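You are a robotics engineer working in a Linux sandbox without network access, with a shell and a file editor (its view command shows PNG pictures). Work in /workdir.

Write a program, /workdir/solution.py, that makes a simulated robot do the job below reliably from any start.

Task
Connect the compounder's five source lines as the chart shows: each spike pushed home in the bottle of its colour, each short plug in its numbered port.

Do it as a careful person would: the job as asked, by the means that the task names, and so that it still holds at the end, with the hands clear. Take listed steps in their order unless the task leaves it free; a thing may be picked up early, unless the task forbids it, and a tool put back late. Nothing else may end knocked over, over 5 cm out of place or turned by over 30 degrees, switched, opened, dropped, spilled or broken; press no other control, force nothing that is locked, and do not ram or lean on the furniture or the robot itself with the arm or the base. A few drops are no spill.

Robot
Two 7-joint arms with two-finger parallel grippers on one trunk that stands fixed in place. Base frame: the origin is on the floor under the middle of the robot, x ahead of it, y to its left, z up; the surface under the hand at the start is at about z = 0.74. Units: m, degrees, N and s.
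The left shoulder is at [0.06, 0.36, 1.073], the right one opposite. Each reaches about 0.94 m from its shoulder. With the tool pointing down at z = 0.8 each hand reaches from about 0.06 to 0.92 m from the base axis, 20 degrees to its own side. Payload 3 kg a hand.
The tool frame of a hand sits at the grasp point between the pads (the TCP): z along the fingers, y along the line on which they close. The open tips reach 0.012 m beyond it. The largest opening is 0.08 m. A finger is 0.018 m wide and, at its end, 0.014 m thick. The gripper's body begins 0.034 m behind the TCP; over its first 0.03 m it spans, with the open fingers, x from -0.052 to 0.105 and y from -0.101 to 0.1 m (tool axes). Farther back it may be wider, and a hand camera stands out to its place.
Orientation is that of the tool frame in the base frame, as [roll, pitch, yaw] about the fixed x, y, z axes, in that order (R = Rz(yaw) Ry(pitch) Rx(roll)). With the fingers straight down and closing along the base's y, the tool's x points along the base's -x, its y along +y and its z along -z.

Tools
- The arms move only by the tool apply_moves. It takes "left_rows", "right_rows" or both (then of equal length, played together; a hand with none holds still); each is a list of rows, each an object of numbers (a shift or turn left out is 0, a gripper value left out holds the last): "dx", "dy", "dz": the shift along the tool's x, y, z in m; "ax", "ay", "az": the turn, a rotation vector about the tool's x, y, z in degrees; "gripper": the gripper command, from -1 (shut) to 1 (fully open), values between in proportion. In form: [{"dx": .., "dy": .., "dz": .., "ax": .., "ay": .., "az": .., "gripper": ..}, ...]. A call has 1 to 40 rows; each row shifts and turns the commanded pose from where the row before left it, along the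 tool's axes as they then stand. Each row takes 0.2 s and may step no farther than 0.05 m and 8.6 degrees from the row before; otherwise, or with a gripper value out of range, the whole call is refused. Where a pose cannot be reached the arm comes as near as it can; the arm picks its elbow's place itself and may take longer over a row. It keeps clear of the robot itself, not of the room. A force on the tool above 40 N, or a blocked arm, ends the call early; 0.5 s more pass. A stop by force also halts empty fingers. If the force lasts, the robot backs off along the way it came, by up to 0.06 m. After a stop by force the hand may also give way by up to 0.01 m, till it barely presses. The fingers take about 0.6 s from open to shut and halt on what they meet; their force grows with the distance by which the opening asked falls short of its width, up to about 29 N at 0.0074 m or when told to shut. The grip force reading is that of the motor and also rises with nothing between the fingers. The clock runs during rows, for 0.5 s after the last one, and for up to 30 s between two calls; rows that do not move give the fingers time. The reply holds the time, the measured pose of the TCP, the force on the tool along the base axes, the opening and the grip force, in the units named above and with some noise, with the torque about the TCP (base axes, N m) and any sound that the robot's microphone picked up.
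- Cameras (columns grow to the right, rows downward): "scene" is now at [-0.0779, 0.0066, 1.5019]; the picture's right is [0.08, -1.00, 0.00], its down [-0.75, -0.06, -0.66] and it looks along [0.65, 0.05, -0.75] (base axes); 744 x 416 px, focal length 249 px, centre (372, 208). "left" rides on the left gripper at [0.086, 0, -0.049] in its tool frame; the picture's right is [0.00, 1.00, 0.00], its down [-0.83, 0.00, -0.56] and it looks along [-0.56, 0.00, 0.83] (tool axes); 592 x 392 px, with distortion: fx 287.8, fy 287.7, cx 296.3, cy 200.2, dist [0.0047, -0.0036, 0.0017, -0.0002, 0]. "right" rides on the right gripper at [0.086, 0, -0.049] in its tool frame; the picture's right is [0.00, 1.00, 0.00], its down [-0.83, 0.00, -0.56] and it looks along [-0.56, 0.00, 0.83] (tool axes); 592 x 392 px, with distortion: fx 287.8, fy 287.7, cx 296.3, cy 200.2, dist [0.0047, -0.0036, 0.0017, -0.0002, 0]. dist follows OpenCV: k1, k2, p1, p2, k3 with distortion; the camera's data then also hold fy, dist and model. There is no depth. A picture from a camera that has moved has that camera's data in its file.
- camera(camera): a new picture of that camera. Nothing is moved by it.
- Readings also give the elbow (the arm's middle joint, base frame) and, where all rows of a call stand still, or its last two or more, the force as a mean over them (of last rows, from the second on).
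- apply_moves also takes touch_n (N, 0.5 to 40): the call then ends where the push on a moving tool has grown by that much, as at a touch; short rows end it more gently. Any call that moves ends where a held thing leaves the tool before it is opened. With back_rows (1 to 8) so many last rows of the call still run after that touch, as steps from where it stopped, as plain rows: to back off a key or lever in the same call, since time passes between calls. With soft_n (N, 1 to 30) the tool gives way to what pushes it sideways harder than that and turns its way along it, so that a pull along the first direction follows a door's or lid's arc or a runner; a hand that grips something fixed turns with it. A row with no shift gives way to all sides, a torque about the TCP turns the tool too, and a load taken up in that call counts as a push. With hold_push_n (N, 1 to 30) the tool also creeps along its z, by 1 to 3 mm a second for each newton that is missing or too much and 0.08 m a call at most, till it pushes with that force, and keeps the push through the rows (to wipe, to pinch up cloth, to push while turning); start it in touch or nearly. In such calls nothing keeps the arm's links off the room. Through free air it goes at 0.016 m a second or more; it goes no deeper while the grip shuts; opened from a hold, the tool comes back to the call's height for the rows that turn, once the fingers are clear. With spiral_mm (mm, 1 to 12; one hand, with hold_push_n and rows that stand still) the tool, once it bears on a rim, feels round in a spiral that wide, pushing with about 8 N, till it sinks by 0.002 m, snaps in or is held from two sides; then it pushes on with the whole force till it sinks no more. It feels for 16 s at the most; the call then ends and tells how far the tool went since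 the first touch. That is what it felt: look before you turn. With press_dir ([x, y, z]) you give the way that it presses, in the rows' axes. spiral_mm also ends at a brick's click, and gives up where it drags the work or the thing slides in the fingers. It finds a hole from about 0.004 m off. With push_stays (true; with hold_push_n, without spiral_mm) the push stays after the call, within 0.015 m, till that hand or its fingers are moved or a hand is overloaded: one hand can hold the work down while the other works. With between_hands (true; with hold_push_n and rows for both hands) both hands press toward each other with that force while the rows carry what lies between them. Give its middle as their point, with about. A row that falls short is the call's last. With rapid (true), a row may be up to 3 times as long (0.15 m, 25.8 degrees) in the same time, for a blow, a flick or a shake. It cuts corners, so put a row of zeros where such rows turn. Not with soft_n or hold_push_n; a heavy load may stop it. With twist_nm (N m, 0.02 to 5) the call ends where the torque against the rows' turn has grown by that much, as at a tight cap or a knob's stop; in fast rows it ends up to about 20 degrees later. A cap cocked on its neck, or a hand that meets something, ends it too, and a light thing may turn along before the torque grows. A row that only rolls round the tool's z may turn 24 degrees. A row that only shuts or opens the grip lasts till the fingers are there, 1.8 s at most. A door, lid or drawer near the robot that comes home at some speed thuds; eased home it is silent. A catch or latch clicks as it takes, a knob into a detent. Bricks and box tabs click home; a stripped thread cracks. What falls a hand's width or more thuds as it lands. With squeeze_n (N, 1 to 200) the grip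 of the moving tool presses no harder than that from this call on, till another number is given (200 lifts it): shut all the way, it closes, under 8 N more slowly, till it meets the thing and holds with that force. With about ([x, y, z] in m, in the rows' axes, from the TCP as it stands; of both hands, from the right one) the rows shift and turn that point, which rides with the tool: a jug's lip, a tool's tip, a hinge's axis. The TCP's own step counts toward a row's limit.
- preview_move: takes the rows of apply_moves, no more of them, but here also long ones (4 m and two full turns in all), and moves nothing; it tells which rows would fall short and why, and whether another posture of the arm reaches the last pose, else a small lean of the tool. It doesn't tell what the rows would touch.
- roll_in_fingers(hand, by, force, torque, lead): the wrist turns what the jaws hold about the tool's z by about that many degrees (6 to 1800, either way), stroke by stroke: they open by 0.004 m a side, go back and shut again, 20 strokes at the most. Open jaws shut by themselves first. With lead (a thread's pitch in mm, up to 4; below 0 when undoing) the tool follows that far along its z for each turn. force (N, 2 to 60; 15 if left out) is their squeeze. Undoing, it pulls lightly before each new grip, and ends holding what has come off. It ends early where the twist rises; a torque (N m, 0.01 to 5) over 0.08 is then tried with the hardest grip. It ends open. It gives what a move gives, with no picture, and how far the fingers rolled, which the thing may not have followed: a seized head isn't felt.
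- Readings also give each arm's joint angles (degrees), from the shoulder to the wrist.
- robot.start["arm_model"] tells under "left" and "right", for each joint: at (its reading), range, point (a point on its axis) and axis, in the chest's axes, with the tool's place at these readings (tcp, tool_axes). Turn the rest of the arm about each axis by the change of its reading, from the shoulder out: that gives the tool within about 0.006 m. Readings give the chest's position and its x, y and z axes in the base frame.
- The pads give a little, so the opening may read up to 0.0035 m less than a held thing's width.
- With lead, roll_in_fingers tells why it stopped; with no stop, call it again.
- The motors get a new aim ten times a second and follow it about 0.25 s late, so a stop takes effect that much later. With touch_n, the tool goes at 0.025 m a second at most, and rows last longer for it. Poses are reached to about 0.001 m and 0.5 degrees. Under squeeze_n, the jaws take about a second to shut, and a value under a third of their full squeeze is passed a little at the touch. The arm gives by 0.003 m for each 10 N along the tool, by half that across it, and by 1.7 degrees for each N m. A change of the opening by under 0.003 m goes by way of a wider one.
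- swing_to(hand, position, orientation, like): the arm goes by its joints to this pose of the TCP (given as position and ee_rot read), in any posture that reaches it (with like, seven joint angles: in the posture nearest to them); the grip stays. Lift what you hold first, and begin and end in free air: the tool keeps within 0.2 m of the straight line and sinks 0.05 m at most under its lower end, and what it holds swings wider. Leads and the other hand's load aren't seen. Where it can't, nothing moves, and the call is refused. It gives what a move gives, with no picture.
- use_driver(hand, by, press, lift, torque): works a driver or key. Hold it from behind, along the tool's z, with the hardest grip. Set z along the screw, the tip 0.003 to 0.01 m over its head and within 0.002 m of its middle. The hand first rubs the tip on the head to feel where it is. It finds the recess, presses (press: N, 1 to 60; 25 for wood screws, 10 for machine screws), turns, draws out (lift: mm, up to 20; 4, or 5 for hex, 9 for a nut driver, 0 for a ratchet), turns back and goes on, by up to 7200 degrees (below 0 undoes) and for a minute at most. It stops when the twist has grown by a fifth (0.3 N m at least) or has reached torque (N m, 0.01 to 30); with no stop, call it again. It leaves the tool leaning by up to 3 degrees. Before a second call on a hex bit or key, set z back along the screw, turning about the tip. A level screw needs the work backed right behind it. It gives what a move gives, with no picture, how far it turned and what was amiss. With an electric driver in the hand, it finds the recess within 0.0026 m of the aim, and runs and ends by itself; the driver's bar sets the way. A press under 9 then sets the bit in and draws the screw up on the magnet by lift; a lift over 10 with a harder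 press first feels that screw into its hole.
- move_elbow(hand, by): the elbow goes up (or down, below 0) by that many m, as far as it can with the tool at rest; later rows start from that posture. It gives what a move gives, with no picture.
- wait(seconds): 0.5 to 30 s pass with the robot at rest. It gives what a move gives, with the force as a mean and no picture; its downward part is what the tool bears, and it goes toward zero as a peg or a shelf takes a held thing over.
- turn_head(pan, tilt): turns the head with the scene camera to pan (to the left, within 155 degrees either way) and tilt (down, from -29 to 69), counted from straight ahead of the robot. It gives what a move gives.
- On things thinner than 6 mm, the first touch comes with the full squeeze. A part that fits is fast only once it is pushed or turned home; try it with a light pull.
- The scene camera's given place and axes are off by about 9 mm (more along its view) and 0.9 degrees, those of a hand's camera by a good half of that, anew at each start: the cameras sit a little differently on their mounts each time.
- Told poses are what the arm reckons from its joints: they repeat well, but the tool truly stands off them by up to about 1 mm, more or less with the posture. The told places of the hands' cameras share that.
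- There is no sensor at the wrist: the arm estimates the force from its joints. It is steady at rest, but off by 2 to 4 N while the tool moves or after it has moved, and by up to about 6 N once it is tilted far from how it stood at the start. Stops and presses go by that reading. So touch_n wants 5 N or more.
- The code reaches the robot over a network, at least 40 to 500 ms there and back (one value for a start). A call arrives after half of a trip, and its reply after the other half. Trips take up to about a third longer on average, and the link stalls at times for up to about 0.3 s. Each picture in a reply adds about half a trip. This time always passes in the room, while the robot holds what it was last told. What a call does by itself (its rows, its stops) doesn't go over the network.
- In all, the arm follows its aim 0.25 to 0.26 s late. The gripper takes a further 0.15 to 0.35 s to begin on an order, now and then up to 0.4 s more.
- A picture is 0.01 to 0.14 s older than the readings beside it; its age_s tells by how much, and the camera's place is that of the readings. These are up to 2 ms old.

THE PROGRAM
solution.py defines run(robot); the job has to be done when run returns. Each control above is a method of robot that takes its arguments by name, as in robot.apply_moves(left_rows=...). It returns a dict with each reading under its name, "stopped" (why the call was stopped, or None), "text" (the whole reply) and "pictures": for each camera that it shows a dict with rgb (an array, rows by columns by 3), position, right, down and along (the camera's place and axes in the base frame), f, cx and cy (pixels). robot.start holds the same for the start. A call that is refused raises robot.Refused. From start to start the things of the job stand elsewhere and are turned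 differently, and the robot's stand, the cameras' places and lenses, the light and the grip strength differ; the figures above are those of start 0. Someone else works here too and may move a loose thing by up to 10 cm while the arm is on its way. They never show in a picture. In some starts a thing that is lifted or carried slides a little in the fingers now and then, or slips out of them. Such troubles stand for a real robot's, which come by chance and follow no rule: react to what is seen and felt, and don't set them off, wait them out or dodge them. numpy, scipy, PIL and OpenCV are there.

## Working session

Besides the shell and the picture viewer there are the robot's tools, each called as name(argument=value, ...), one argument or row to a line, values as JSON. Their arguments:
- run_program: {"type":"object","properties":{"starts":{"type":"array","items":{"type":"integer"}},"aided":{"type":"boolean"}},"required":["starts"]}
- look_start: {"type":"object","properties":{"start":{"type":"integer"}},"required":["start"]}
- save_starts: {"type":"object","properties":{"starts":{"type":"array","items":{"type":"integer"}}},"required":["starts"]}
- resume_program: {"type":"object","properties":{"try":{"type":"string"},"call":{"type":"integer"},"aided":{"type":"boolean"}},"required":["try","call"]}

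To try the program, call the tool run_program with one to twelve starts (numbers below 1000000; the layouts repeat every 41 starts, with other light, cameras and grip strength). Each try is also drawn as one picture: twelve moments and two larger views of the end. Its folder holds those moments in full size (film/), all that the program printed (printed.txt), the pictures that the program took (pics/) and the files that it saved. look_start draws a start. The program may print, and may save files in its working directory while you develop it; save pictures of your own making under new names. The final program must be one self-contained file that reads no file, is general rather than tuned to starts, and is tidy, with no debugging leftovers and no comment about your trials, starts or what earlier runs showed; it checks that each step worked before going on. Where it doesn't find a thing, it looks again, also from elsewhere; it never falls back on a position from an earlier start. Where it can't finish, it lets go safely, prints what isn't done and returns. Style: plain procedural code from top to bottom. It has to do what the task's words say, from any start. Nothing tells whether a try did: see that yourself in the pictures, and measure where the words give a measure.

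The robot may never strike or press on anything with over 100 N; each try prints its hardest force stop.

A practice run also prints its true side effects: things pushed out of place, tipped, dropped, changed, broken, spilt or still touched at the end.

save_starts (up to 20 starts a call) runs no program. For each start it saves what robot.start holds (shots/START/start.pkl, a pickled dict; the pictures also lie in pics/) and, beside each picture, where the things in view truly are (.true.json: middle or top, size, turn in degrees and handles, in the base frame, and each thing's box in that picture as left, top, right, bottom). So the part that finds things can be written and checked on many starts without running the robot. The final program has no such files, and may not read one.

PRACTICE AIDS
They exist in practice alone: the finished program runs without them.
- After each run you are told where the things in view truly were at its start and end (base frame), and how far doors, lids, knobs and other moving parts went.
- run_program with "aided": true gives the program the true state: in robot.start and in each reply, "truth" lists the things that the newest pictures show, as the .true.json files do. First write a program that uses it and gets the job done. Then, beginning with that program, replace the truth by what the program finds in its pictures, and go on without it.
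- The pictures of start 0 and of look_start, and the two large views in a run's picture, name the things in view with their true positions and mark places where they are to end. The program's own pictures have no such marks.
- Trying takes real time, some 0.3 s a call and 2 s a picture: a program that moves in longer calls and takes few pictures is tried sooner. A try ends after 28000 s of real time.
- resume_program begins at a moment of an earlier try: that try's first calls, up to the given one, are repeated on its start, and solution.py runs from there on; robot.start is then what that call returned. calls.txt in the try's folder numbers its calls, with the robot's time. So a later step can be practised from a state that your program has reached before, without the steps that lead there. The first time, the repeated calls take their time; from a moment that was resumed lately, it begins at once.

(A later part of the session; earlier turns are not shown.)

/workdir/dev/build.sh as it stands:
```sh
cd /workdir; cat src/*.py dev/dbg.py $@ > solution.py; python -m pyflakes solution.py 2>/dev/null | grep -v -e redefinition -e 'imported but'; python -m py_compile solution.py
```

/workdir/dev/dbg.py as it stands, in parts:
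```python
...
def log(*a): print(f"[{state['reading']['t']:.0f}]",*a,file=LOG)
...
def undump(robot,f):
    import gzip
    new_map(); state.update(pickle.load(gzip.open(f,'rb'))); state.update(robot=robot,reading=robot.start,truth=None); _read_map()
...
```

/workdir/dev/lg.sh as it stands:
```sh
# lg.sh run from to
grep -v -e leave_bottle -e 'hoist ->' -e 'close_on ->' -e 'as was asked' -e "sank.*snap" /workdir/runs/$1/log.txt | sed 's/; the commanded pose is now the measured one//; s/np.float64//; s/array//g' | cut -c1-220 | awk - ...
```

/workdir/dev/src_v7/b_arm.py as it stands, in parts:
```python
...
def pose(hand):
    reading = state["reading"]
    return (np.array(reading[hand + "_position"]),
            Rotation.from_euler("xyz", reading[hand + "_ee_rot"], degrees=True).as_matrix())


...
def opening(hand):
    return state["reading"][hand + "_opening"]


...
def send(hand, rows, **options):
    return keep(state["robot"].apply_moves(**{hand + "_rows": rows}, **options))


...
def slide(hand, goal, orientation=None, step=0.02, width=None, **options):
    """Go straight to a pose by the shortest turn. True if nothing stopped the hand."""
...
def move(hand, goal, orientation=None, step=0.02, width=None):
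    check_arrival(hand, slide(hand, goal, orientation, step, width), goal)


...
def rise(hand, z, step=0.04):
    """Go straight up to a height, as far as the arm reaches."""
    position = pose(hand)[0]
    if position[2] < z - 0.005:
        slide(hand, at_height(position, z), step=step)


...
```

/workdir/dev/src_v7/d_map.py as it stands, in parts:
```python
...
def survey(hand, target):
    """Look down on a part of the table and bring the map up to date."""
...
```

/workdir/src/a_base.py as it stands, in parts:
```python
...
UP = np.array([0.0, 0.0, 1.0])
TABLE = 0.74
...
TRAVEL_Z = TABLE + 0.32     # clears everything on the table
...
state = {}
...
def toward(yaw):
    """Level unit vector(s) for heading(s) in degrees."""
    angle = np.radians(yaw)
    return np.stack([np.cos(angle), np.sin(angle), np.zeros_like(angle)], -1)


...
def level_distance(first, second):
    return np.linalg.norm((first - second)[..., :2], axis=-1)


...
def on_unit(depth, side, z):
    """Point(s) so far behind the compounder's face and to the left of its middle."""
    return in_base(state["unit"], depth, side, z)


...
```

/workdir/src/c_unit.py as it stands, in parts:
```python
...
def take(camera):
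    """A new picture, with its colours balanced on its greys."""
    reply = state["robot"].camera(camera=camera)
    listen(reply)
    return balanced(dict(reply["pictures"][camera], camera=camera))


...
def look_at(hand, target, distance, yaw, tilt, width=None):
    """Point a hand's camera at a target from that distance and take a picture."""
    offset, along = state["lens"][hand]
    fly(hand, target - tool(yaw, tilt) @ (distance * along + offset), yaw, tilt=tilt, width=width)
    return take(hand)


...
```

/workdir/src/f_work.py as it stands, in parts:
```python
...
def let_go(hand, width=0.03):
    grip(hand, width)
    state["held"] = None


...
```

```bash
cd /workdir; ls runs | tail -45; ls runs/046_start34 | head -80; sh dev/lg.sh 046_start34 0 400 | head -150
```

```text
033_start60
034_start55
035_start11
035_start15
036_start11
036_start15
036_start52
036_start56
037_start20
037_start21
037_start22
037_start23
037_start24
037_start25
037_start26
037_start27
037_start28
037_start29
037_start30
037_start93
039_start20
040_start20
041_start20
042_start26
043_start26
044_start26
045_start26
046_start31
046_start32
046_start33
046_start34
046_start35
046_start36
046_start37
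046_start38
046_start39
046_start40
046_start61
046_start62
047_start39
048_start39
049_start39
050_start39
051_start39
052_start39
calls.txt
d0066.pkz
d0117.pkz
d0158.pkz
d0220.pkz
d0259.pkz
d0305.pkz
d0341.pkz
d0390.pkz
d0430.pkz
d0479.pkz
d0550.pkz
d0605.pkz
d0664.pkz
d0717.pkz
d0771.pkz
d0828.pkz
d0893.pkz
d0971.pkz
d1045.pkz
d1102.pkz
d1179.pkz
d1239.pkz
film
film.png
log.txt
m007.png
m008.png
m014.png
m015.png
m016.png
m018.png
m019.png
m020.png
m021.png
m022.png
m023.png
m025.png
m026.png
m027.png
m028.png
m029.png
m031.png
m032.png
m033.png
m034.png
m035.png
m036.png
m037.png
m039.png
m040.png
m041.png
m042.png
m043.png
m045.png
m046.png
m047.png
m048.png
m049.png
m051.png
m052.png
m053.png
m054.png
m055.png
m057.png
m058.png
m059.png
m060.png
m061.png
m063.png
m064.png
m065.png
m066.png
m067.png
m069.png
m070.png
m071.png
m072.png
m073.png
m075.png
(1) (2) (3) (4) (5) (6) (7) (8) [39]    elbow left [-12.  -4. -32. 118.  -2.  65. -13.] 1
(9) (10) (11) (12) (13) (14) (15) [67] work_on blue plug
(16) [75]    grasp right [ 0.5952 -0.4081] -14 0.023 
[82]    closed 0.0137 0.7542
[82]    route [ 0.3508 -0.3059  1.22  ] 117.0 spike at [ 0.3599 -0.3237]
(17) [100]    depth 11.0 [] 0.0118
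[109]    pushed blue plug [-0.0015  0.0003 -0.0014] ['heard: snap'] 6
(18) (19) [118]    landed [0.006 0.003] -32 graspable
[118] work_on yellow plug
[118] shift_line yellow plug
(20) [127]    grasp left [0.4231 0.3835] 75 0.022 
[137]    closed 0.003 0.7533
[137]    cable_route -> (([0.3817, 0.3098, 1.0631]), ([0.343 , 0.0901, 0.77  ]), (-10.0))
(21) (22) [159] work_on yellow plug
[171]    elbow right [-75. -46. 129.  84.  37.  68. -32.] 2
(23) [180]    grasp right [0.3282 0.292 ] 80 0.023 
[187]    closed 0.0137 0.755
[187]    route [ 0.2801 -0.1321  1.22  ] 87.0 spike at [ 0.2791 -0.152 ]
(24) [204]    depth 7.5 [] 0.0137
[212]    pushed yellow plug [ 0.0001  0.0002 -0.0012] ['heard: snap'] 5
(25) (26) [221]    landed [-0.001  0.021] -6 graspable
[221] work_on red plug
[221] shift_line red plug
(27) [228]    grasp right [ 0.6137 -0.241 ] 135 0.022 
[238]    closed 0.0027 0.7531
[238]    cable_route -> (([ 0.7094, -0.2766,  1.1675]), ([ 0.4017, -0.3886,  0.77  ]), (20.0))
(28) [259] work_on red plug
[259] shift_line red plug
(29) [266]    grasp right [ 0.5089 -0.4475] 255 0.022 
[276]   FAIL in shift_line Setback the fingers did not close on the red cable [ 0.5088 -0.4481  0.753 ] [  3.2  26.9 -10.3 141.8  21.6  12.6  78.1] 0.0
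[276]   SETBACK in work_on ('red', 'plug')
[276] tidy_up
[279] check_seats
(30) [283]    housing 0.99 [0. 0.] 0.0
[283] survey_table
(31) (32) [297]    elbow right [ -3.  -4. -41. 118.  -3.  65. -13.] 1
(33) (34) [305] work_on purple plug
[305] shift_line purple plug
(35) [312]    grasp left [0.491  0.2363] 300 0.022 
[322]    closed 0.003 0.7532
[322]    cable_route -> (([0.3706, 0.2766, 1.0671]), ([0.584 , 0.3543, 0.77  ]), (290.0))
(36) [342] work_on purple plug
(37) [350]    grasp left [0.4174 0.2394] -158 0.023 
[357]    closed 0.0137 0.7547
[357]    route [0.3247 0.1744 1.22  ] -78.0 spike at [0.3204 0.1939]
(38) [374]    depth 9.8 [] 0.0137
[382]    pushed purple plug [-0.0041  0.0002  0.0008] ['heard: snap'] 6
(39) (40) [391]    landed [0.029 0.016] -1 graspable
[391] work_on red plug
[391] shift_line red plug
```

look_start(
  start=34,
)

```text
t: 0.0
left_position: [0.5988, 0.1894, 1.0693]
left_ee_rot: [180.0, 0.0, 180.0]
left_force: [0.0, 0.0, 0.0]
left_ft_torque: [0.0, 0.0, 0.0]
left_opening: 0.0802
left_grasp_force: 0.0
left_joint angles: [12.1, 3.2, 5.6, 114.9, -0.4, 62.0, 17.8]
left_elbow: [0.1552, 0.3311, 1.384]
right_position: [0.6118, -0.3016, 1.0841]
right_ee_rot: [180.0, 0.0, -179.9]
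right_force: [0.0, 0.0, 0.0]
right_ft_torque: [0.0, 0.0, 0.0]
right_opening: 0.0802
right_grasp_force: 0.0
right_joint angles: [5.5, 0.7, 0.6, 115.7, 0.0, 63.7, 6.0]
right_elbow: [0.1459, -0.3511, 1.3882]
chest position: [0.0, 0.0001, 1.0731]
chest axes: [[1.0, 0.0004, 0.0], [-0.0004, 1.0, 0.0], [0.0, 0.0, 1.0]]
head pan, tilt: [3.3, 51.1]
pictures: runs/053_start34/pics/000_scene.png, runs/053_start34/pics/000_right.png, runs/053_start34/pics/000_left.png
```

View /workdir/runs/053_start34/pics/000_right.png

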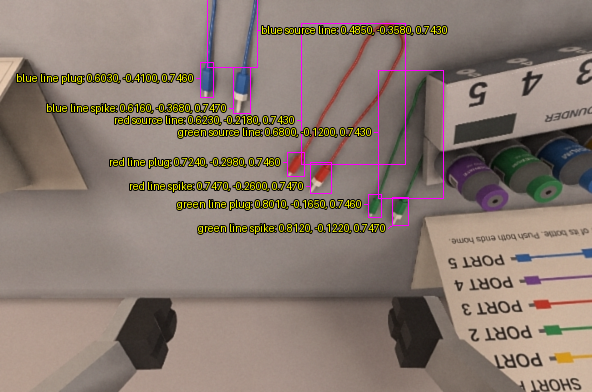

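```bash
cd /workdir; sh dev/lg.sh 046_start34 400 1400 | grep -v -e housing | head -150; cat dev/sh.py dev/cr.py
```

```text
(41) [402]    grasp right [ 0.5436 -0.422 ] 60 0.022 
[411]    closed 0.0027 0.753
[411]    cable_route -> (([ 0.7094, -0.4034,  1.127 ]), ([ 0.4397, -0.3053,  0.77  ]), (430.0))
(42) [431] work_on red plug
(43) [435]    grasp right [ 0.6387 -0.3833] -6 0.023 
[442]    closed 0.0137 0.7539
[442]    route [ 0.467  -0.2224  1.22  ] 132.0 spike at [ 0.4804 -0.2372]
(44) [461]    depth 6.2 [] 0.0137
[472]    pushed red plug [ 0.0004  0.0004 -0.0019] ['heard: snap'] 7
(45) (46) [480]    landed [0.004 0.008] -27 graspable
[480] work_on green plug
[480] free_line green
[480] survey_round green
(47) (48) [492]    elbow right [ -35.   44.   65.  101.  -44.   65. -105.] 2
(49) [498]    grasp right [ 0.7523 -0.1564] 135 0.03 
[508]    closed 0.0027 0.7531
[508]    freeing_goal -> [ 0.6252 -0.3494  0.784 ]
[518]   FAIL in free_line Setback the green line is held fast [ 0.6655 -0.2787  0.7754] [   8.5   37.8   -0.8  111.6    2.    31.1 -129.3] 0.0296
[518]   SETBACK in work_on ('green', 'plug')
[518] tidy_up
[522] check_seats
[527] survey_table
(51) (52) [540]    elbow right [ -4.  -4. -40. 118.  -3.  66. -13.] 1
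(53) (54) [550] work_on green plug
[550] free_line green
(55) [563]    grasp right [ 0.653 -0.213] 105 0.022 
[573]    closed 0.0027 0.753
[573]    freeing_goal -> [ 0.6437 -0.378   0.784 ]
[578]   FAIL in free_line Setback the green line is held fast [ 0.6491 -0.2178  0.767 ] [  0.4  39.2  12.6 112.5 -15.8  30.  -81.8] 0.0296
[578]   SETBACK in work_on ('green', 'plug')
[578] tidy_up
[581] check_seats
[584] survey_table
(57) (58) (59) (60) [606] work_on green plug
[606] free_line green
[612]    elbow left [-13.  -4. -31. 118.  -2.  65. -13.] 1
(61) [622]    grasp right [ 0.6565 -0.2075] 105 0.022 
[633]    closed 0.0027 0.7528
[633]    freeing_goal -> [ 0.6454 -0.3645  0.784 ]
[637]   FAIL in free_line Setback the green line is held fast [ 0.6532 -0.2117  0.7663] [  8.   39.2   5.8 111.3  -6.9  30.2 -87.1] 0.0296
[637]   SETBACK in work_on ('green', 'plug')
[637] tidy_up
[640] check_seats
[644] survey_table
(63) (64) [655]    elbow right [-13.  -3. -31. 118.  -2.  66. -13.] 1
(65) (66) [664] work_on green plug
[664] free_line green
(67) [677]    grasp right [ 0.6628 -0.2015] 105 0.022 
[686]    closed 0.0027 0.753
[686]    freeing_goal -> [ 0.6946 -0.3157  0.784 ]
[691]   FAIL in free_line Setback the green line is held fast [ 0.6613 -0.205   0.7663] [ -5.2  42.6  19.5 108.2 -23.1  33.6 -76.9] 0.0296
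[691]   SETBACK in work_on ('green', 'plug')
[691] tidy_up
[694] check_seats
[697] survey_table
(69) (70) (71) (72) [718] work_on green plug
[718] free_line green
(73) [731]    grasp right [ 0.6747 -0.2018] 105 0.022 
[741]    closed 0.0027 0.753
[741]    freeing_goal -> [ 0.6646 -0.3208  0.784 ]
[746]   FAIL in free_line Setback the green line is held fast [ 0.669  -0.2098  0.7669] [  2.9  41.6  10.8 107.2 -12.2  32.8 -84.3] 0.0296
[746]   SETBACK in work_on ('green', 'plug')
[746] tidy_up
[748] check_seats
[752] survey_table
(75) (76) (77) (78) [772] work_on green plug
[772] free_line green
(79) [785]    grasp right [ 0.6797 -0.2035] 105 0.022 
[795]    closed 0.0027 0.7532
[795]    freeing_goal -> [ 0.665  -0.3203  0.784 ]
[799]   FAIL in free_line Setback the green line is held fast [ 0.6724 -0.2123  0.7671] [  9.5  41.1   4.  107.2  -3.7  31.9 -89.9] 0.0296
[799]   SETBACK in work_on ('green', 'plug')
[799] tidy_up
[802] check_seats
[806] survey_table
(81) (82) [819]    elbow right [-10.  -4. -35. 118.  -2.  65. -13.] 1
(83) (84) [828] work_on red spike
(85) [836]    grasp left [ 0.4911 -0.2405] -78 0.025  risk 0.0
[842]    closed 0.0156 0.7533
(87) [855]    depth 5.5 [] 0.0156
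[855]    pivot -2.0 []
[865]    pushed red spike [-0.0014 -0.0002  0.0002] ['heard: snap'] 6
(88) [893] work_on purple spike
[907]    elbow right [ 25.  28.  47. 108. -25.  55. -20.] 2
(89) [913]    grasp right [0.298  0.2189] 106 0.025  risk 0.0
[920]    closed 0.0156 0.7543
(91) [933]    depth 7.2 [] 0.0152
[933]    pivot -2.0 []
[943]    pushed purple spike [-0.0006 -0.0009  0.0011] ['heard: snap'] 6
(92) [971] work_on yellow spike
[979]    elbow right [-13.  -4. -32. 118.  -3.  65. -13.] 1
(93) [988]    grasp left [ 0.3027 -0.151 ] -100 0.025  risk 0.0
[995]    closed 0.0156 0.7544
(95) [1009]    depth 7.8 [] 0.0152
[1009]    pivot -0.5 []
[1019]    pushed yellow spike [-0.0011  0.      0.0011] ['heard: snap'] 6
(96) [1046] work_on green plug
[1046] free_line green
[1052]    elbow left [ -9.  -4. -35. 118.  -2.  66. -14.] 1
(97) [1061]    grasp right [ 0.6852 -0.2052] 105 0.022 
[1071]    closed 0.0027 0.753
[1071]    freeing_goal -> [ 0.6668 -0.3197  0.784 ]
[1076]   FAIL in free_line Setback the green line is held fast [ 0.6779 -0.217   0.768 ] [ -0.3  42.7  13.6 105.4 -16.1  34.1 -82.3] 0.0296
[1076]   SETBACK in work_on ('green', 'plug')
[1076] tidy_up
[1079] check_seats
[1082] survey_table
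(99) (100) (101) (102) [1102] work_on blue spike
[1107]    elbow left [ 44.  50.  36.  67. -28.  71. -18.] 2
(103) [1112]    grasp left [ 0.3656 -0.332 ] -96 0.025  risk 0.0
[1120]    closed 0.0156 0.7541
(105) [1134]    depth 11.2 [] 0.0137
[1134]    pivot -4.0 []
[1152]    pushed blue spike [ 0.0009 -0.0015 -0.0034] ['heard: snap'] 14
(106) [1179] work_on green plug
[1179] free_line green
(107) [1196]    grasp right [ 0.6885 -0.1987] 105 0.022 
[1206]    closed 0.0027 0.7534
[1206]    freeing_goal -> [ 0.6688 -0.3214  0.784 ]
[1210]   FAIL in free_line Setback the green line is held fast [ 0.6797 -0.2218  0.7691] [  6.7  41.7   6.  105.8  -7.2  33.1 -88.3] 0.0304
[1210]   SETBACK in work_on ('green', 'plug')
[1210] tidy_up
[1214] check_seats
[1217] survey_table
(109) (110) [1231]    elbow right [-12.  -4. -32. 118.  -2.  66. -13.] 1
(111) (112) [1240] work_on green plug
[1240] free_line green
[1245]    elbow left [-14.  -4. -30. 118.  -2.  66. -14.] 1
(113) [1256]    grasp right [ 0.6961 -0.2   ] 105 0.022 
[1267]    closed 0.0023 0.7531
[1267]    freeing_goal -> [ 0.6605 -0.3391  0.784 ]
[1272]   FAIL in free_line Setback the green line is held fast [ 0.6864 -0.2121  0.7681] [ -5.   45.   19.  102.8 -23.   36.3 -77.7] 0.0304
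[1272]   SETBACK in work_on ('green', 'plug')
[1272] tidy_up
[1275] check_seats
# sh.py run cols scale shots...   (mNN for a map)
exec(open('/workdir/dev/env.py').read())
r=sys.argv[1]; ims=[]
for a in sys.argv[4:]:
    if a[0]=='m': im=cv2.resize(cv2.imread(f'runs/{r}/m{int(a[1:]):03d}.png')[:,:,::-1],None,fx=0.66,fy=0.66,interpolation=cv2.INTER_AREA)
    else: im=np.ascontiguousarray(pickle.load(open(f'runs/{r}/s{int(a):03d}.pkl','rb'))['shot']['rgb'])
    im=np.ascontiguousarray(im); cv2.putText(im,a,(4,16),0,0.6,(255,255,0),2); ims.append(im)
grid(ims,int(sys.argv[2]),'v/a.png',float(sys.argv[3]))
# cr.py run cols scale x0 y0 x1 y1 shots...
exec(open('/workdir/dev/env.py').read())
r=sys.argv[1]; x0,y0,x1,y1=map(int,sys.argv[4:8]); ims=[]
for a in sys.argv[8:]:
    im=np.asarray(pickle.load(open(f"runs/{r}/s{abs(int(a)):03d}.pkl","rb"))["shot"]["rgb"]); im=(im[::-1,::-1] if a[0]=="-" else im)[y0:y1,x0:x1]
    im=cv2.resize(im,None,fx=float(sys.argv[3]),fy=float(sys.argv[3]),interpolation=cv2.INTER_CUBIC)
    cv2.putText(im,a,(4,16),0,0.6,(255,255,0),2); ims.append(im)
grid(ims,int(sys.argv[2]),'v/a.png',1.0)
```

```bash
cd /workdir; python dev/sh.py 046_start34 2 1.3 47 48 49 55 61 113
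```

```text
(no output)
```

View /workdir/v/a.png

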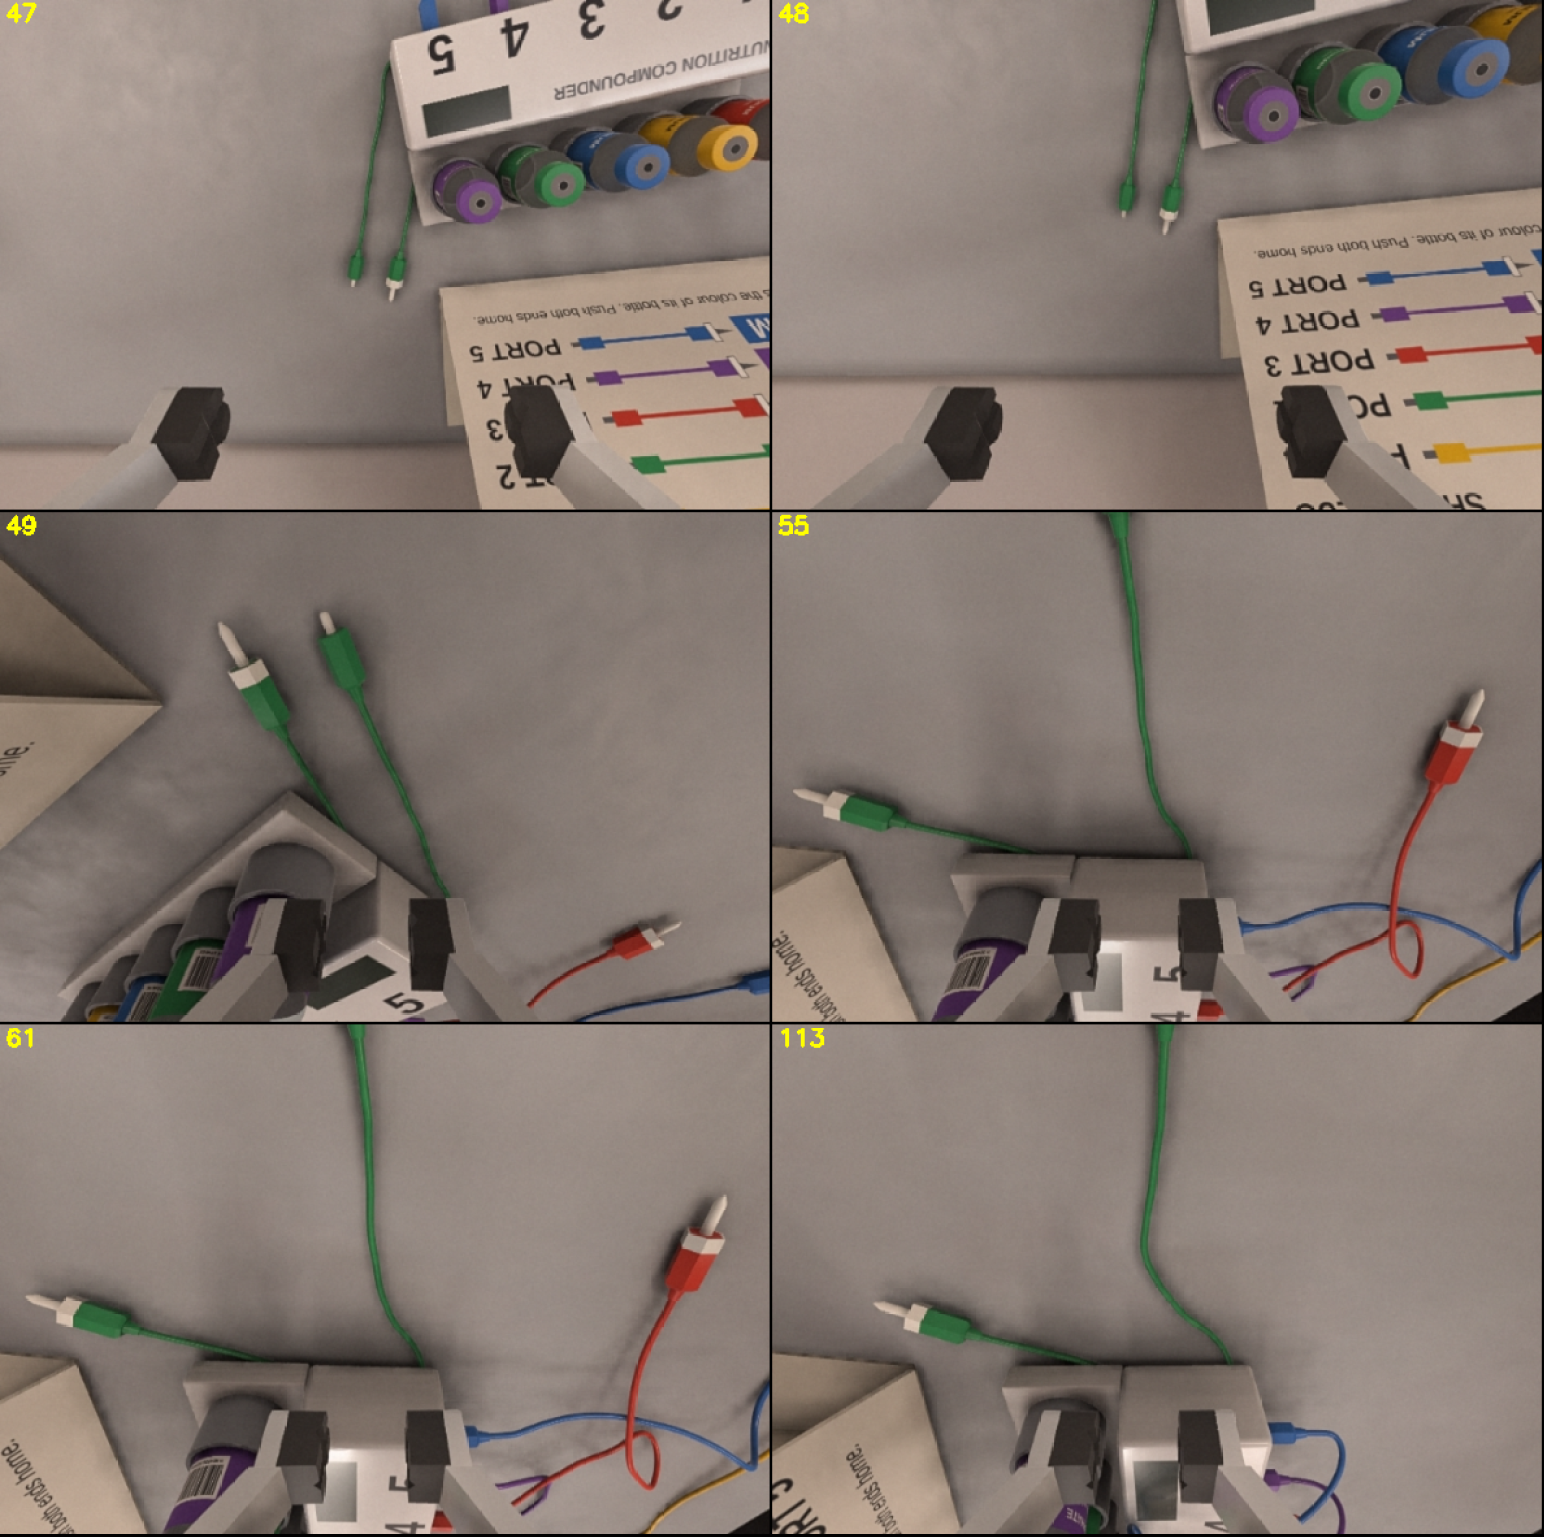

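```bash
cd /workdir; for f in e22 e23 e24 e25 e26; do echo "--- $f"; cat dev/$f.py; done; for r in 042 043 044 045; do echo "=== $r"; grep -v "shot" runs/${r}_start26/log.txt | cut -c1-220 | tail -32; done
```

```text
--- e22
def open_ends():
    return [(c,'plug') for c in ('yellow','purple') if (c,'plug') not in state['seated']]
--- e23
def run(robot):
    d=restore(robot,20,'/workdir/runs/037_start20/s057.pkl'); state['held']='spike'
    hand,colour='right','blue'
    spy(hand,(0.55,-0.1,0.92),-90.0,dist=0.55)
    def snap(): take(OTHER[hand]); take('scene')
    snap()
    yaw, angles, _ = state["level"][hand, colour]
    ahead, level = toward(yaw), level_tool(yaw)
    sw=robot.swing_to
    class P:
        Refused=robot.Refused
        def __getattr__(s,n): return getattr(robot,n)
        def swing_to(s,**k):
            r=robot.swing_to(**k); state['reading']=r; snap(); return r
    state['robot']=P()
    change_posture(hand, turning_point(colour), level, angles, stages=3)
    move(hand, cap_of(colour) - 0.12 * ahead + 0.08 * UP, level); snap()
    cap = cap_of(colour) - spike_tip_depth(hand, colour) * ahead
    move(hand, cap + 0.06 * UP, level); snap()
    slide(hand, cap + (TIP["spike"] + 0.003) * UP, level, step=0.004, touch_n=10.0)
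    push_home(hand, colour, "spike", cap + HOME["spike"] * UP); snap()
    position, orientation = pose(hand); depth=in_frame(state["unit"], position)[0]
    back = position - (depth - 0.073) * toward(bearing(orientation[:, 2]))
    slide(hand, back, step=0.015); slide(hand, at_height(back, HOUSING_Z + 0.15)); snap()
    position, level = pose(hand)
    for a,b in ((0,55),(55,0),(0,-30),(-30,-55)):
        o = level @ Rotation.from_rotvec(np.outer(np.linspace(a,b,11)[1:], UP), degrees=True).as_matrix()
        follow(hand, position + BOX_DROP * (o[:, :, 0] - level[:, 0]), o); snap()
--- e24
def run(robot):
    d=restore(robot,20,'/workdir/runs/037_start20/s057.pkl'); state['held']='spike'
    hand,colour='right','blue'
    spy(hand,(0.6,-0.05,0.9),-90.0,tilt=0.0,dist=0.45)
    def snap(): take(OTHER[hand])
    yaw, angles, _ = state["level"][hand, colour]
    ahead, level = toward(yaw), level_tool(yaw)
    tp=at_height(turning_point(colour),1.03)
    move(hand,tp); snap()
    change_posture(hand, tp, level, inverse(hand,tp,level,angles)[0][0], stages=3); snap()
    move(hand, cap_of(colour) - 0.12 * ahead + 0.17 * UP, level); snap()
    move(hand, cap_of(colour) - 0.06 * ahead + 0.14 * UP, level); snap()
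    cap = cap_of(colour) - spike_tip_depth(hand, colour) * ahead
    move(hand, cap - 0.04*ahead + 0.05 * UP, level); snap(); take(hand)
    move(hand, cap + 0.05 * UP, level); snap()
    slide(hand, cap + (TIP["spike"] + 0.003) * UP, level, step=0.004, touch_n=10.0)
    push_home(hand, colour, "spike", cap + HOME["spike"] * UP); snap(); take(hand)
    position, orientation = pose(hand); depth=in_frame(state["unit"], position)[0]
    back = position - (depth - 0.073) * toward(bearing(orientation[:, 2]))
    slide(hand, back, step=0.015); slide(hand, at_height(back, HOUSING_Z + 0.15)); snap(); take(hand)
    position, level = pose(hand)
    for a,b in ((0,55),(55,0),(0,-55),(-55,0)):
        o = level @ Rotation.from_rotvec(np.outer(np.linspace(a,b,11)[1:], UP), degrees=True).as_matrix()
        follow(hand, position + BOX_DROP * (o[:, :, 0] - level[:, 0]), o); snap()
--- e25
def run(robot):
    d=restore(robot,20,'/workdir/runs/037_start20/s057.pkl'); state['held']='spike'
    hand,colour='right','blue'
    yaw, angles, _ = state["level"][hand, colour]
    ahead, level = toward(yaw), level_tool(yaw)
    tp=at_height(turning_point(colour),1.0)
    change_posture(hand, tp, level, inverse(hand,tp,level,angles)[0][0], stages=3)
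    move(hand, cap_of(colour) - 0.06 * ahead + 0.14 * UP, level)
    cap = cap_of(colour) - 0.0072 * ahead
    move(hand, cap + 0.05 * UP, level)
    def tell(tag):
        take(hand); T={t['name']:t for t in state['truth']}
        log(tag,(pose(hand)[0]-cap)[2].round(4),state['reading'][hand+'_force'],T['blue line spike']['centre'],T['sodium bottle']['centre'],state['sounds'])
    slide(hand, cap + 0.028 * UP, level, step=0.002); tell('in')
    for z in np.arange(0.026,0.012,-0.001):
        send(hand,[{'dx':-0.001},{},{}]); tell('down')
        if heard('snap',0): break
    grip(hand,0.024); tell('open')
    grip(hand,0.0); 
    for i in range(3): send(hand,[{'dx':0.002},{},{}]); tell('up')
    send(hand,[{'dx':-0.002}]*5+[{},{}]); tell('down')
    grip(hand,0.024); tell('open')
--- e26
def tell(tag,hand):
    take('scene'); T={t['name']:t for t in state['truth']}
    g=lambda n:(T[n]['centre'],T[n].get('yaw'),T[n].get('tilt')) if n in T else None
    log(tag,pose(hand)[0],state['reading'][hand+'_force'],opening(hand),g('nutrition compounder'),g('green line spike'),g('green line plug'))
def run(robot):
    begin(robot); get_bearings(); colour='green'
    hand=pick_up(colour,'line',lambda: cable_grasp(colour)); dump('held')
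    tell('held',hand); move(hand,pose(hand)[0]+0.006*UP,step=0.01)
    p=pose(hand)[0]; out=toward(state['unit'][2]-90)
    e=on_unit(0.04,-0.15,p[2]); r=level_distance(p,e)
    slide(hand,e+(r-0.01)*out,step=0.005,touch_n=15.0); tell('round',hand)
    for i in range(14):
        ok=slide(hand,pose(hand)[0]+0.012*out,step=0.003); send(hand,[{},{}]); tell('pull',hand)
        if not ok: break
    let_go(hand); survey(hand,on_unit(0.05,-0.22,TABLE)); tell('end',hand)
=== 042
[8]    elbow right [-14.  -3. -30. 118.  -2.  66. -14.] 1
[41]    elbow left [ 13.  -6. -56. 118.  -5.  66. -11.] 1
[81]    elbow right [-23.  40.  56.  97. -37.  63. -91.] 2
[88]    grasp right [ 0.7127 -0.1072] 150 0.022 
[99]    closed 0.0029 0.7545
[99] held [ 0.712  -0.1069  0.7545] [1.1, -1.5, 0.6] 0.0029 ([0.642, 0.13, 0.771], -83.0, 0) ([0.778, -0.099, 0.747], -123.0, 90) ([0.753, -0.132, 0.747], -122.0, 90)
[105] round [ 0.6345 -0.1362  0.7602] [0.9, 0.0, 0.4] 0.0029 ([0.642, 0.13, 0.771], -83.0, 0) ([0.778, -0.099, 0.747], -123.0, 90) ([0.675, -0.161, 0.75], -120.0, 86)
[108] pull [ 0.6357 -0.1487  0.7601] [0.3, -1.9, -0.5] 0.0029 ([0.642, 0.13, 0.771], -83.0, 0) ([0.778, -0.099, 0.747], -123.0, 90) ([0.677, -0.172, 0.75], -118.0, 86)
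[112] pull [ 0.6373 -0.1605  0.7598] [0.8, -0.7, 0.5] 0.0029 ([0.642, 0.13, 0.771], -83.0, 0) ([0.778, -0.099, 0.747], -123.0, 90) ([0.679, -0.183, 0.75], -117.0, 87)
[116] pull [ 0.6372 -0.1687  0.7603] [0.4, 6.7, -0.3] 0.0029 ([0.642, 0.13, 0.771], -83.0, 0) ([0.778, -0.099, 0.747], -123.0, 90) ([0.68, -0.19, 0.751], -114.0, 87)
[119] pull [ 0.6382 -0.179   0.7599] [-1.7, 11.0, -1.2] 0.0031 ([0.642, 0.13, 0.771], -83.0, 0) ([0.778, -0.099, 0.747], -123.0, 90) ([0.68, -0.202, 0.75], -118.0, 87)
[123] pull [ 0.6387 -0.1852  0.7602] [-3.3, 18.8, 0.1] 0.0031 ([0.643, 0.13, 0.771], -83.0, 0) ([0.778, -0.099, 0.747], -123.0, 90) ([0.68, -0.208, 0.749], -119.0, 85)
[126] pull [ 0.6409 -0.1976  0.7605] [-2.2, 19.0, -0.3] 0.0031 ([0.647, 0.128, 0.771], -81.0, 0) ([0.778, -0.099, 0.747], -123.0, 90) ([0.682, -0.221, 0.75], -119.0, 85)
[130] pull [ 0.6425 -0.2093  0.7607] [-1.5, 20.9, -2.3] 0.0031 ([0.651, 0.127, 0.771], -80.0, 0) ([0.778, -0.1, 0.747], -123.0, 90) ([0.684, -0.231, 0.75], -117.0, 85)
[134] pull [ 0.6444 -0.2198  0.7607] [-1.3, 22.1, -1.5] 0.0031 ([0.654, 0.125, 0.771], -78.0, 0) ([0.778, -0.1, 0.747], -123.0, 90) ([0.686, -0.243, 0.751], -118.0, 87)
[137] pull [ 0.6456 -0.2302  0.7607] [0.0, 23.2, -1.6] 0.0031 ([0.656, 0.122, 0.771], -77.0, 0) ([0.778, -0.1, 0.747], -124.0, 90) ([0.687, -0.253, 0.75], -118.0, 85)
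[141] pull [ 0.6475 -0.2419  0.7608] [-1.3, 24.9, -0.5] 0.0031 ([0.659, 0.117, 0.771], -76.0, 0) ([0.78, -0.102, 0.747], -124.0, 90) ([0.69, -0.263, 0.751], -114.0, 87)
[144] pull [ 0.6488 -0.2549  0.7607] [1.0, 24.2, -0.4] 0.0029 ([0.661, 0.111, 0.771], -74.0, 0) ([0.781, -0.103, 0.747], -123.0, 90) ([0.692, -0.275, 0.751], -114.0, 87)
[148] pull [ 0.6503 -0.2657  0.7607] [0.6, 25.7, -2.5] 0.0029 ([0.663, 0.106, 0.771], -73.0, 0) ([0.782, -0.105, 0.747], -122.0, 90) ([0.693, -0.286, 0.751], -113.0, 87)
[152] pull [ 0.6517 -0.2781  0.7611] [1.0, 26.4, -1.0] 0.0029 None ([0.785, -0.107, 0.747], -121.0, 90) ([0.696, -0.296, 0.751], -110.0, 87)
[155] pull [ 0.6539 -0.2892  0.7605] [0.9, 26.7, -0.2] 0.0029 None ([0.787, -0.109, 0.747], -120.0, 90) ([0.698, -0.308, 0.751], -110.0, 88)
[166] end [ 0.6574 -0.09    1.0537] [1.7, -1.8, 1.4] 0.0799 None ([0.787, -0.109, 0.747], -120.0, 90) ([0.697, -0.302, 0.747], -115.0, 87)
=== 043
[99]    freeing_goal -> [ 0.6142 -0.2839  0.784 ]
[105] gentle [ 0.6715 -0.1661  0.7728] [2.2, -0.4, -1.6] [-0.7, 0.8, 0.7] 0.0029 None ([0.778, -0.099, 0.747], -123.0) ([0.713, -0.19, 0.762], -120.0)
[114]    ! row 7 (left hand): the force on the tool passed its limit at 40 N (the readings are from a [] [ 0.6715 -0.1661  0.7726] [1.2, -1.1, -0.2]
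[116] held [ 0.671  -0.1662  0.7731] [2.1, -1.6, -0.4] [-8.9, 2.2, 24.3] 0.0029 None ([0.778, -0.099, 0.747], -123.0) ([0.712, -0.191, 0.762], -120.0)
[119] pull [ 0.6583 -0.1746  0.773 ] [-5.7, 16.5, -2.2] [-8.6, 1.8, 24.1] 0.0031 None ([0.778, -0.099, 0.747], -123.0) ([0.699, -0.198, 0.762], -119.0)
[121]    ! row 6 (left hand): the force on the tool passed its limit at 40 N (the readings are from a [] [ 0.6524 -0.1826  0.7733] [0.4, -0.1, 1.3]
[121] pull [ 0.6524 -0.1826  0.7733] [0.4, -0.1, 1.3] [-0.6, -0.5, -0.3] 0.0029 None ([0.778, -0.1, 0.747], -123.0) ([0.694, -0.206, 0.762], -120.0)
[136] end [ 0.6083 -0.0966  1.0536] [2.1, -1.8, 0.6] [0.0, 0.2, 0.5] 0.0797 None ([0.778, -0.1, 0.747], -123.0) ([0.698, -0.211, 0.747], -128.0)
=== 044
[104] round [ 0.6012 -0.1662  0.7645] [1.0, -1.7, 0.3] [0.4384 0.7404 1.1004] [0.5, 0.6, -0.4] 0.0029 ([0.698, 0.022, 0.815], -83.0) ([0.778, -0.099, 0.747], -123.0)
[115]    ! row 3 (left hand): the force on the tool passed its limit at 40 N (the readings are from a [] [ 0.6012 -0.1664  0.7644] [1.2, -2.3, 0.0]
[115] held [ 0.6012 -0.1664  0.7644] [1.2, -2.3, 0.0] [0.5774 0.2506 0.8153] [-1.6, -0.5, -1.2] 0.0029 ([0.698, 0.022, 0.815], -83.0) ([0.778, -0.099, 0.747], -123.0)
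[118] pull [ 0.6029 -0.1756  0.7639] [0.1, 6.4, -0.8] [0.5779 0.2509 0.8148] [-1.0, 0.2, -0.4] 0.0029 ([0.698, 0.022, 0.815], -83.0) ([0.778, -0.099, 0.747], -123.0)
[120] pull [ 0.6034 -0.185   0.7645] [0.3, 11.3, -2.1] [0.5779 0.251  0.8148] [-1.1, 0.3, -0.5] 0.0031 ([0.698, 0.022, 0.815], -83.0) ([0.778, -0.099, 0.747], -123.0)
[123] pull [ 0.6051 -0.191   0.7653] [-0.3, 21.7, -2.4] [0.578  0.2512 0.8148] [-1.1, 0.3, -1.0] 0.0031 ([0.7, 0.022, 0.815], -83.0) ([0.778, -0.099, 0.747], -123.0)
[125] pull [ 0.6056 -0.2021  0.7648] [0.2, 23.3, -1.2] [0.578  0.2512 0.8148] [-0.8, 0.5, -0.3] 0.0031 ([0.705, 0.019, 0.815], -81.0) ([0.778, -0.1, 0.747], -123.0)
[127] pull [ 0.6075 -0.2138  0.7649] [2.3, 26.1, -2.0] [0.578  0.2513 0.8147] [-1.0, 1.4, -0.5] 0.0031 ([0.709, 0.015, 0.815], -80.0) ([0.779, -0.1, 0.747], -123.0)
[130] pull [ 0.6089 -0.2256  0.7649] [1.9, 25.1, -1.2] [0.5779 0.2511 0.8147] [-3.1, -0.2, 0.4] 0.0029 ([0.713, 0.01, 0.815], -78.0) ([0.779, -0.101, 0.747], -123.0)
[132] pull [ 0.6112 -0.2369  0.7652] [1.6, 25.4, -2.9] [0.5781 0.2512 0.8146] [-0.4, 0.7, -1.0] 0.0029 ([0.716, 0.004, 0.815], -77.0) ([0.78, -0.102, 0.747], -123.0)
[134] pull [ 0.6122 -0.2491  0.765 ] [2.2, 24.6, -2.2] [0.578  0.2512 0.8144] [-0.5, 0.5, -1.2] 0.0029 ([0.719, -0.004, 0.815], -75.0) ([0.784, -0.104, 0.747], -120.0)
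[136] pull [ 0.6138 -0.2607  0.7651] [4.0, 25.3, -1.9] [0.578  0.2512 0.8145] [-0.7, 0.5, -0.8] 0.0029 ([0.721, -0.012, 0.815], -74.0) ([0.787, -0.107, 0.747], -118.0)
[139] pull [ 0.616  -0.273   0.7648] [1.7, 25.9, -1.7] [0.578  0.2512 0.8145] [-1.1, 0.5, -0.7] 0.0029 ([0.723, -0.02, 0.815], -72.0) ([0.79, -0.111, 0.747], -115.0)
[141] pull [ 0.6177 -0.2848  0.7646] [2.2, 26.5, -3.0] [0.578  0.2512 0.8145] [-1.0, 0.7, -0.8] 0.0029 ([0.725, -0.029, 0.815], -70.0) ([0.793, -0.115, 0.747], -113.0)
[144] pull [ 0.619  -0.2968  0.7648] [3.3, 25.5, -1.9] [0.578  0.2512 0.8145] [-1.4, 0.6, -0.8] 0.0029 ([0.726, -0.038, 0.815], -69.0) ([0.796, -0.119, 0.747], -111.0)
[146] pull [ 0.6204 -0.308   0.7646] [2.9, 26.8, -2.8] [0.578  0.2512 0.8145] [-1.3, 0.6, -0.3] 0.0029 None ([0.798, -0.123, 0.747], -109.0)
[148] pull [ 0.6219 -0.3196  0.7651] [2.2, 26.8, -1.5] [0.578  0.2512 0.8145] [-1.2, 0.8, -0.2] 0.0029 None ([0.8, -0.128, 0.747], -107.0)
[164] peel -110 0.402 [ 0.4946 -0.4176  0.7656] [10.4, 25.3, -1.3] [0.4402 0.7402 1.1009] [0.0, 0.4, -0.6] 0.0027 None ([0.736, -0.205, 0.753], -88.0)
[173] peel -130 0.457 [ 0.3384 -0.4101  0.7653] [3.0, -1.2, 0.3] [0.44   0.7396 1.1013] [-0.5, 0.3, 0.0] 0.0022 ([0.578, -0.229, 0.815], -82.0) ([0.635, -0.272, 0.757], -84.0)
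[180] peel -150 0.445 [ 0.2306 -0.2945  0.7642] [19.3, 5.8, -1.3] [0.4405 0.7398 1.101 ] [-0.4, 0.5, -0.6] 0.0023 ([0.548, -0.235, 0.815], -89.0) ([0.598, -0.292, 0.751], -110.0)
[183] peel -170 0.445 [ 0.2306 -0.2945  0.7642] [18.9, 5.7, -0.8] [0.4405 0.7398 1.101 ] [-0.5, 0.2, -0.4] 0.0023 ([0.548, -0.235, 0.815], -89.0) ([0.598, -0.292, 0.751], -110.0)
[186] peel -190 0.445 [ 0.2306 -0.2945  0.7642] [18.8, 5.4, -0.7] [0.4405 0.7398 1.101 ] [-0.7, 0.2, -0.5] 0.0023 ([0.548, -0.235, 0.815], -89.0) ([0.598, -0.292, 0.751], -110.0)
[189] peel -210 0.445 [ 0.2305 -0.2945  0.7642] [18.6, 5.7, -0.8] [0.4405 0.7397 1.101 ] [-0.5, 0.2, -0.3] 0.0023 ([0.548, -0.235, 0.815], -89.0) ([0.598, -0.292, 0.751], -110.0)
=== 045
[104] round [ 0.6019 -0.1655  0.764 ] [1.7, -1.6, 0.6] [0.4382 0.7404 1.1005] [-0.3, 0.5, -0.6] 0.0029 ([0.698, 0.022, 0.815], -83.0) ([0.778, -0.099, 0.747], -123.0)
[118] held [ 0.6017 -0.1653  0.764 ] [1.9, -1.7, 0.0] [0.5783 0.2504 0.8146] [-6.7, 1.4, 14.4] 0.0029 ([0.698, 0.022, 0.815], -83.0) ([0.778, -0.099, 0.747], -123.0)
[120] pull [ 0.6027 -0.175   0.7641] [0.5, 4.4, -1.5] [0.5783 0.2504 0.8146] [-6.4, 1.1, 13.1] 0.0029 ([0.698, 0.022, 0.815], -83.0) ([0.778, -0.099, 0.747], -123.0)
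[123] pull [ 0.604  -0.1847  0.764 ] [-0.4, 9.7, -0.4] [0.5783 0.2504 0.8146] [-6.7, 1.3, 14.4] 0.0031 ([0.698, 0.022, 0.815], -83.0) ([0.778, -0.099, 0.747], -123.0)
[126] pull [ 0.6042 -0.188   0.7644] [-0.2, 24.8, -1.5] [0.5784 0.2503 0.8146] [-6.6, 1.0, 14.6] 0.0031 ([0.699, 0.022, 0.815], -83.0) ([0.778, -0.099, 0.747], -123.0)
[128] pull [ 0.6058 -0.1979  0.7643] [0.3, 31.3, -2.2] [0.579  0.2492 0.8146] [-3.4, -1.6, 13.9] 0.0031 ([0.703, 0.022, 0.815], -82.0) ([0.778, -0.099, 0.747], -123.0)
[130]    ! row 4 (left hand): the force on the tool passed its limit at 40 N (the readings are from a [] [ 0.6073 -0.2005  0.7644] [0.8, 2.2, -0.2]
[130] pull [ 0.6073 -0.2005  0.7644] [0.8, 2.2, -0.2] [0.5794 0.2485 0.8148] [-0.7, -1.4, 0.6] 0.0029 ([0.706, 0.02, 0.815], -81.0) ([0.778, -0.1, 0.747], -123.0)
[145] peel -120 0.168 [ 0.5187 -0.1804  0.765 ] [2.3, 2.5, 0.0] [0.4405 0.7393 1.1002] [-1.1, 1.1, 0.0] 0.0029 ([0.706, 0.02, 0.815], -81.0) ([0.778, -0.1, 0.747], -123.0)
[151] peel -150 0.164 [ 0.454  -0.1247  0.7646] [4.6, 1.3, -0.2] [0.4407 0.7389 1.1003] [-1.3, 1.3, 0.1] 0.0029 ([0.706, 0.02, 0.815], -81.0) ([0.778, -0.099, 0.747], -123.0)
[156] peel -180 0.163 [ 0.4234 -0.0447  0.7644] [4.0, -1.0, 0.7] [0.4406 0.739  1.1004] [0.0, 0.7, -0.3] 0.0029 ([0.706, 0.02, 0.815], -81.0) ([0.778, -0.099, 0.747], -124.0)
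[162] peel -210 0.167 [0.4311 0.0386 0.7635] [2.8, -1.7, -1.2] [0.4405 0.739  1.1004] [-0.2, 0.6, -0.4] 0.0029 ([0.705, 0.02, 0.815], -81.0) ([0.777, -0.099, 0.747], -124.0)
[168] peel -240 0.176 [0.4803 0.1154 0.7641] [2.7, -2.0, 0.3] [0.4406 0.7389 1.1004] [-0.4, 0.6, -0.5] 0.0029 ([0.705, 0.02, 0.815], -82.0) ([0.777, -0.099, 0.747], -124.0)
[177] end [ 0.5498 -0.0329  1.0549] [0.6, -0.3, -0.4] [0.4404 0.7392 1.1003] [-0.6, 0.6, -0.8] 0.0796 ([0.691, 0.019, 0.815], -85.0) ([0.765, -0.092, 0.747], -119.0)
```

```bash
cd /workdir; cp -r src dev/src_v8; cat > dev/e33.py <<'EOF'
def tell(tag,hand,cam='left'):
    take(cam); T={t['name']:t for t in state['truth']}
    g=lambda n:(T[n]['centre'],T[n].get('yaw'),T[n].get('tilt')) if n in T else None
    log(tag,pose(hand)[0],state['reading'][hand+'_force'],opening(hand),g('nutrition compounder'),g('green line spike'))
    return np.linalg.norm(state['reading'][hand+'_force'])
def run(robot):
    undump(robot,'/workdir/runs/042_start26/d0098held.pkz'); colour='green'; hand='right'
    source = pose(hand)[0]
    move(hand, source + 0.01 * UP, step=0.01)
    out=toward(state['unit'][2]-90); e=on_unit(0.005,-0.15,TABLE); r=level_distance(source,e)
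    rise('left',TRAVEL_Z)
    look_at('left',on_unit(0.0,-0.1,TABLE+0.03),0.33,state['unit'][2],35.0)
    slide(hand,e+(r-0.01)*out+0.03*UP,step=0.01); tell('round',hand)
    for a in (30,45,60,70):
        d=np.cos(np.radians(a))*out+np.sin(np.radians(a))*UP
        slide(hand,e+(r-0.01)*d+0.01*UP,step=0.01)
    tell('up',hand)
    for i in range(22):
        ok=slide(hand,pose(hand)[0]+0.008*d,step=0.002); send(hand,[{},{}])
        if tell('pull',hand)>30 or not ok: break
    slide(hand,pose(hand)[0]-0.05*d,step=0.003); tell('back',hand)
    let_go(hand); survey(hand,on_unit(-0.05,-0.15,TABLE)); tell('end',hand,'right')
EOF
sh dev/build.sh dev/e33.py
```

```text
(no output)
```

resume_program(
  try="042_start26",
  call=50,
  aided=true,
)

```text
start 26: the program ran to its end; ended at 224 s after 84 calls; force stops 0; side effects: none; picture: runs/054_start26/film.png
truly, at the start (base frame, m): red source line middle [0.704, -0.196, 0.743]; red line spike middle [0.831, -0.162, 0.747], turned -85.0 degrees; red line plug middle [0.833, -0.206, 0.746], turned -85.0 degrees; yellow source line middle [0.519, 0.471, 0.743]; yellow line spike middle [0.65, 0.481, 0.747], turned -95.0 degrees; yellow line plug middle [0.643, 0.438, 0.746], turned -95.0 degrees; blue source line middle [0.628, -0.273, 0.743]; blue line spike middle [0.759, -0.275, 0.747], turned -101.0 degrees; blue line plug middle [0.748, -0.318, 0.746], turned -101.0 degrees; green source line middle [0.657, -0.047, 0.743]; green line spike middle [0.778, -0.099, 0.747], turned -123.0 degrees; green line plug middle [0.751, -0.135, 0.746], turned -123.0 degrees; purple source line middle [0.573, 0.381, 0.743]; purple line spike middle [0.704, 0.374, 0.747], turned -103.0 degrees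; purple line plug middle [0.691, 0.331, 0.746], turned -103.0 degrees; potassium bottle middle [0.672, 0.249, 0.814], turned -83.0 degrees
truly, at the end (base frame, m): red source line middle [0.706, -0.197, 0.743]; red line spike middle [0.834, -0.162, 0.747], turned -79.0 degrees; red line plug middle [0.833, -0.206, 0.746], turned -85.0 degrees; yellow source line middle [0.519, 0.471, 0.743]; yellow line spike middle [0.65, 0.481, 0.747], turned -95.0 degrees; yellow line plug middle [0.643, 0.438, 0.746], turned -95.0 degrees; blue source line middle [0.628, -0.273, 0.743]; blue line spike middle [0.759, -0.275, 0.747], turned -101.0 degrees; blue line plug middle [0.748, -0.318, 0.746], turned -101.0 degrees; green source line middle [0.649, -0.109, 0.746]; green line plug middle [0.78, -0.151, 0.747], turned -22.0 degrees; purple source line middle [0.573, 0.381, 0.743]; purple line spike middle [0.704, 0.374, 0.747], turned -103.0 degrees; purple line plug middle [0.691, 0.331, 0.746], turned -103.0 degrees; phosphate bottle middle [0.717, 0.027, 0.825], turned -79.0 degrees; magnesium bottle middle [0.706, 0.083, 0.823], turned -79.0 degrees
```

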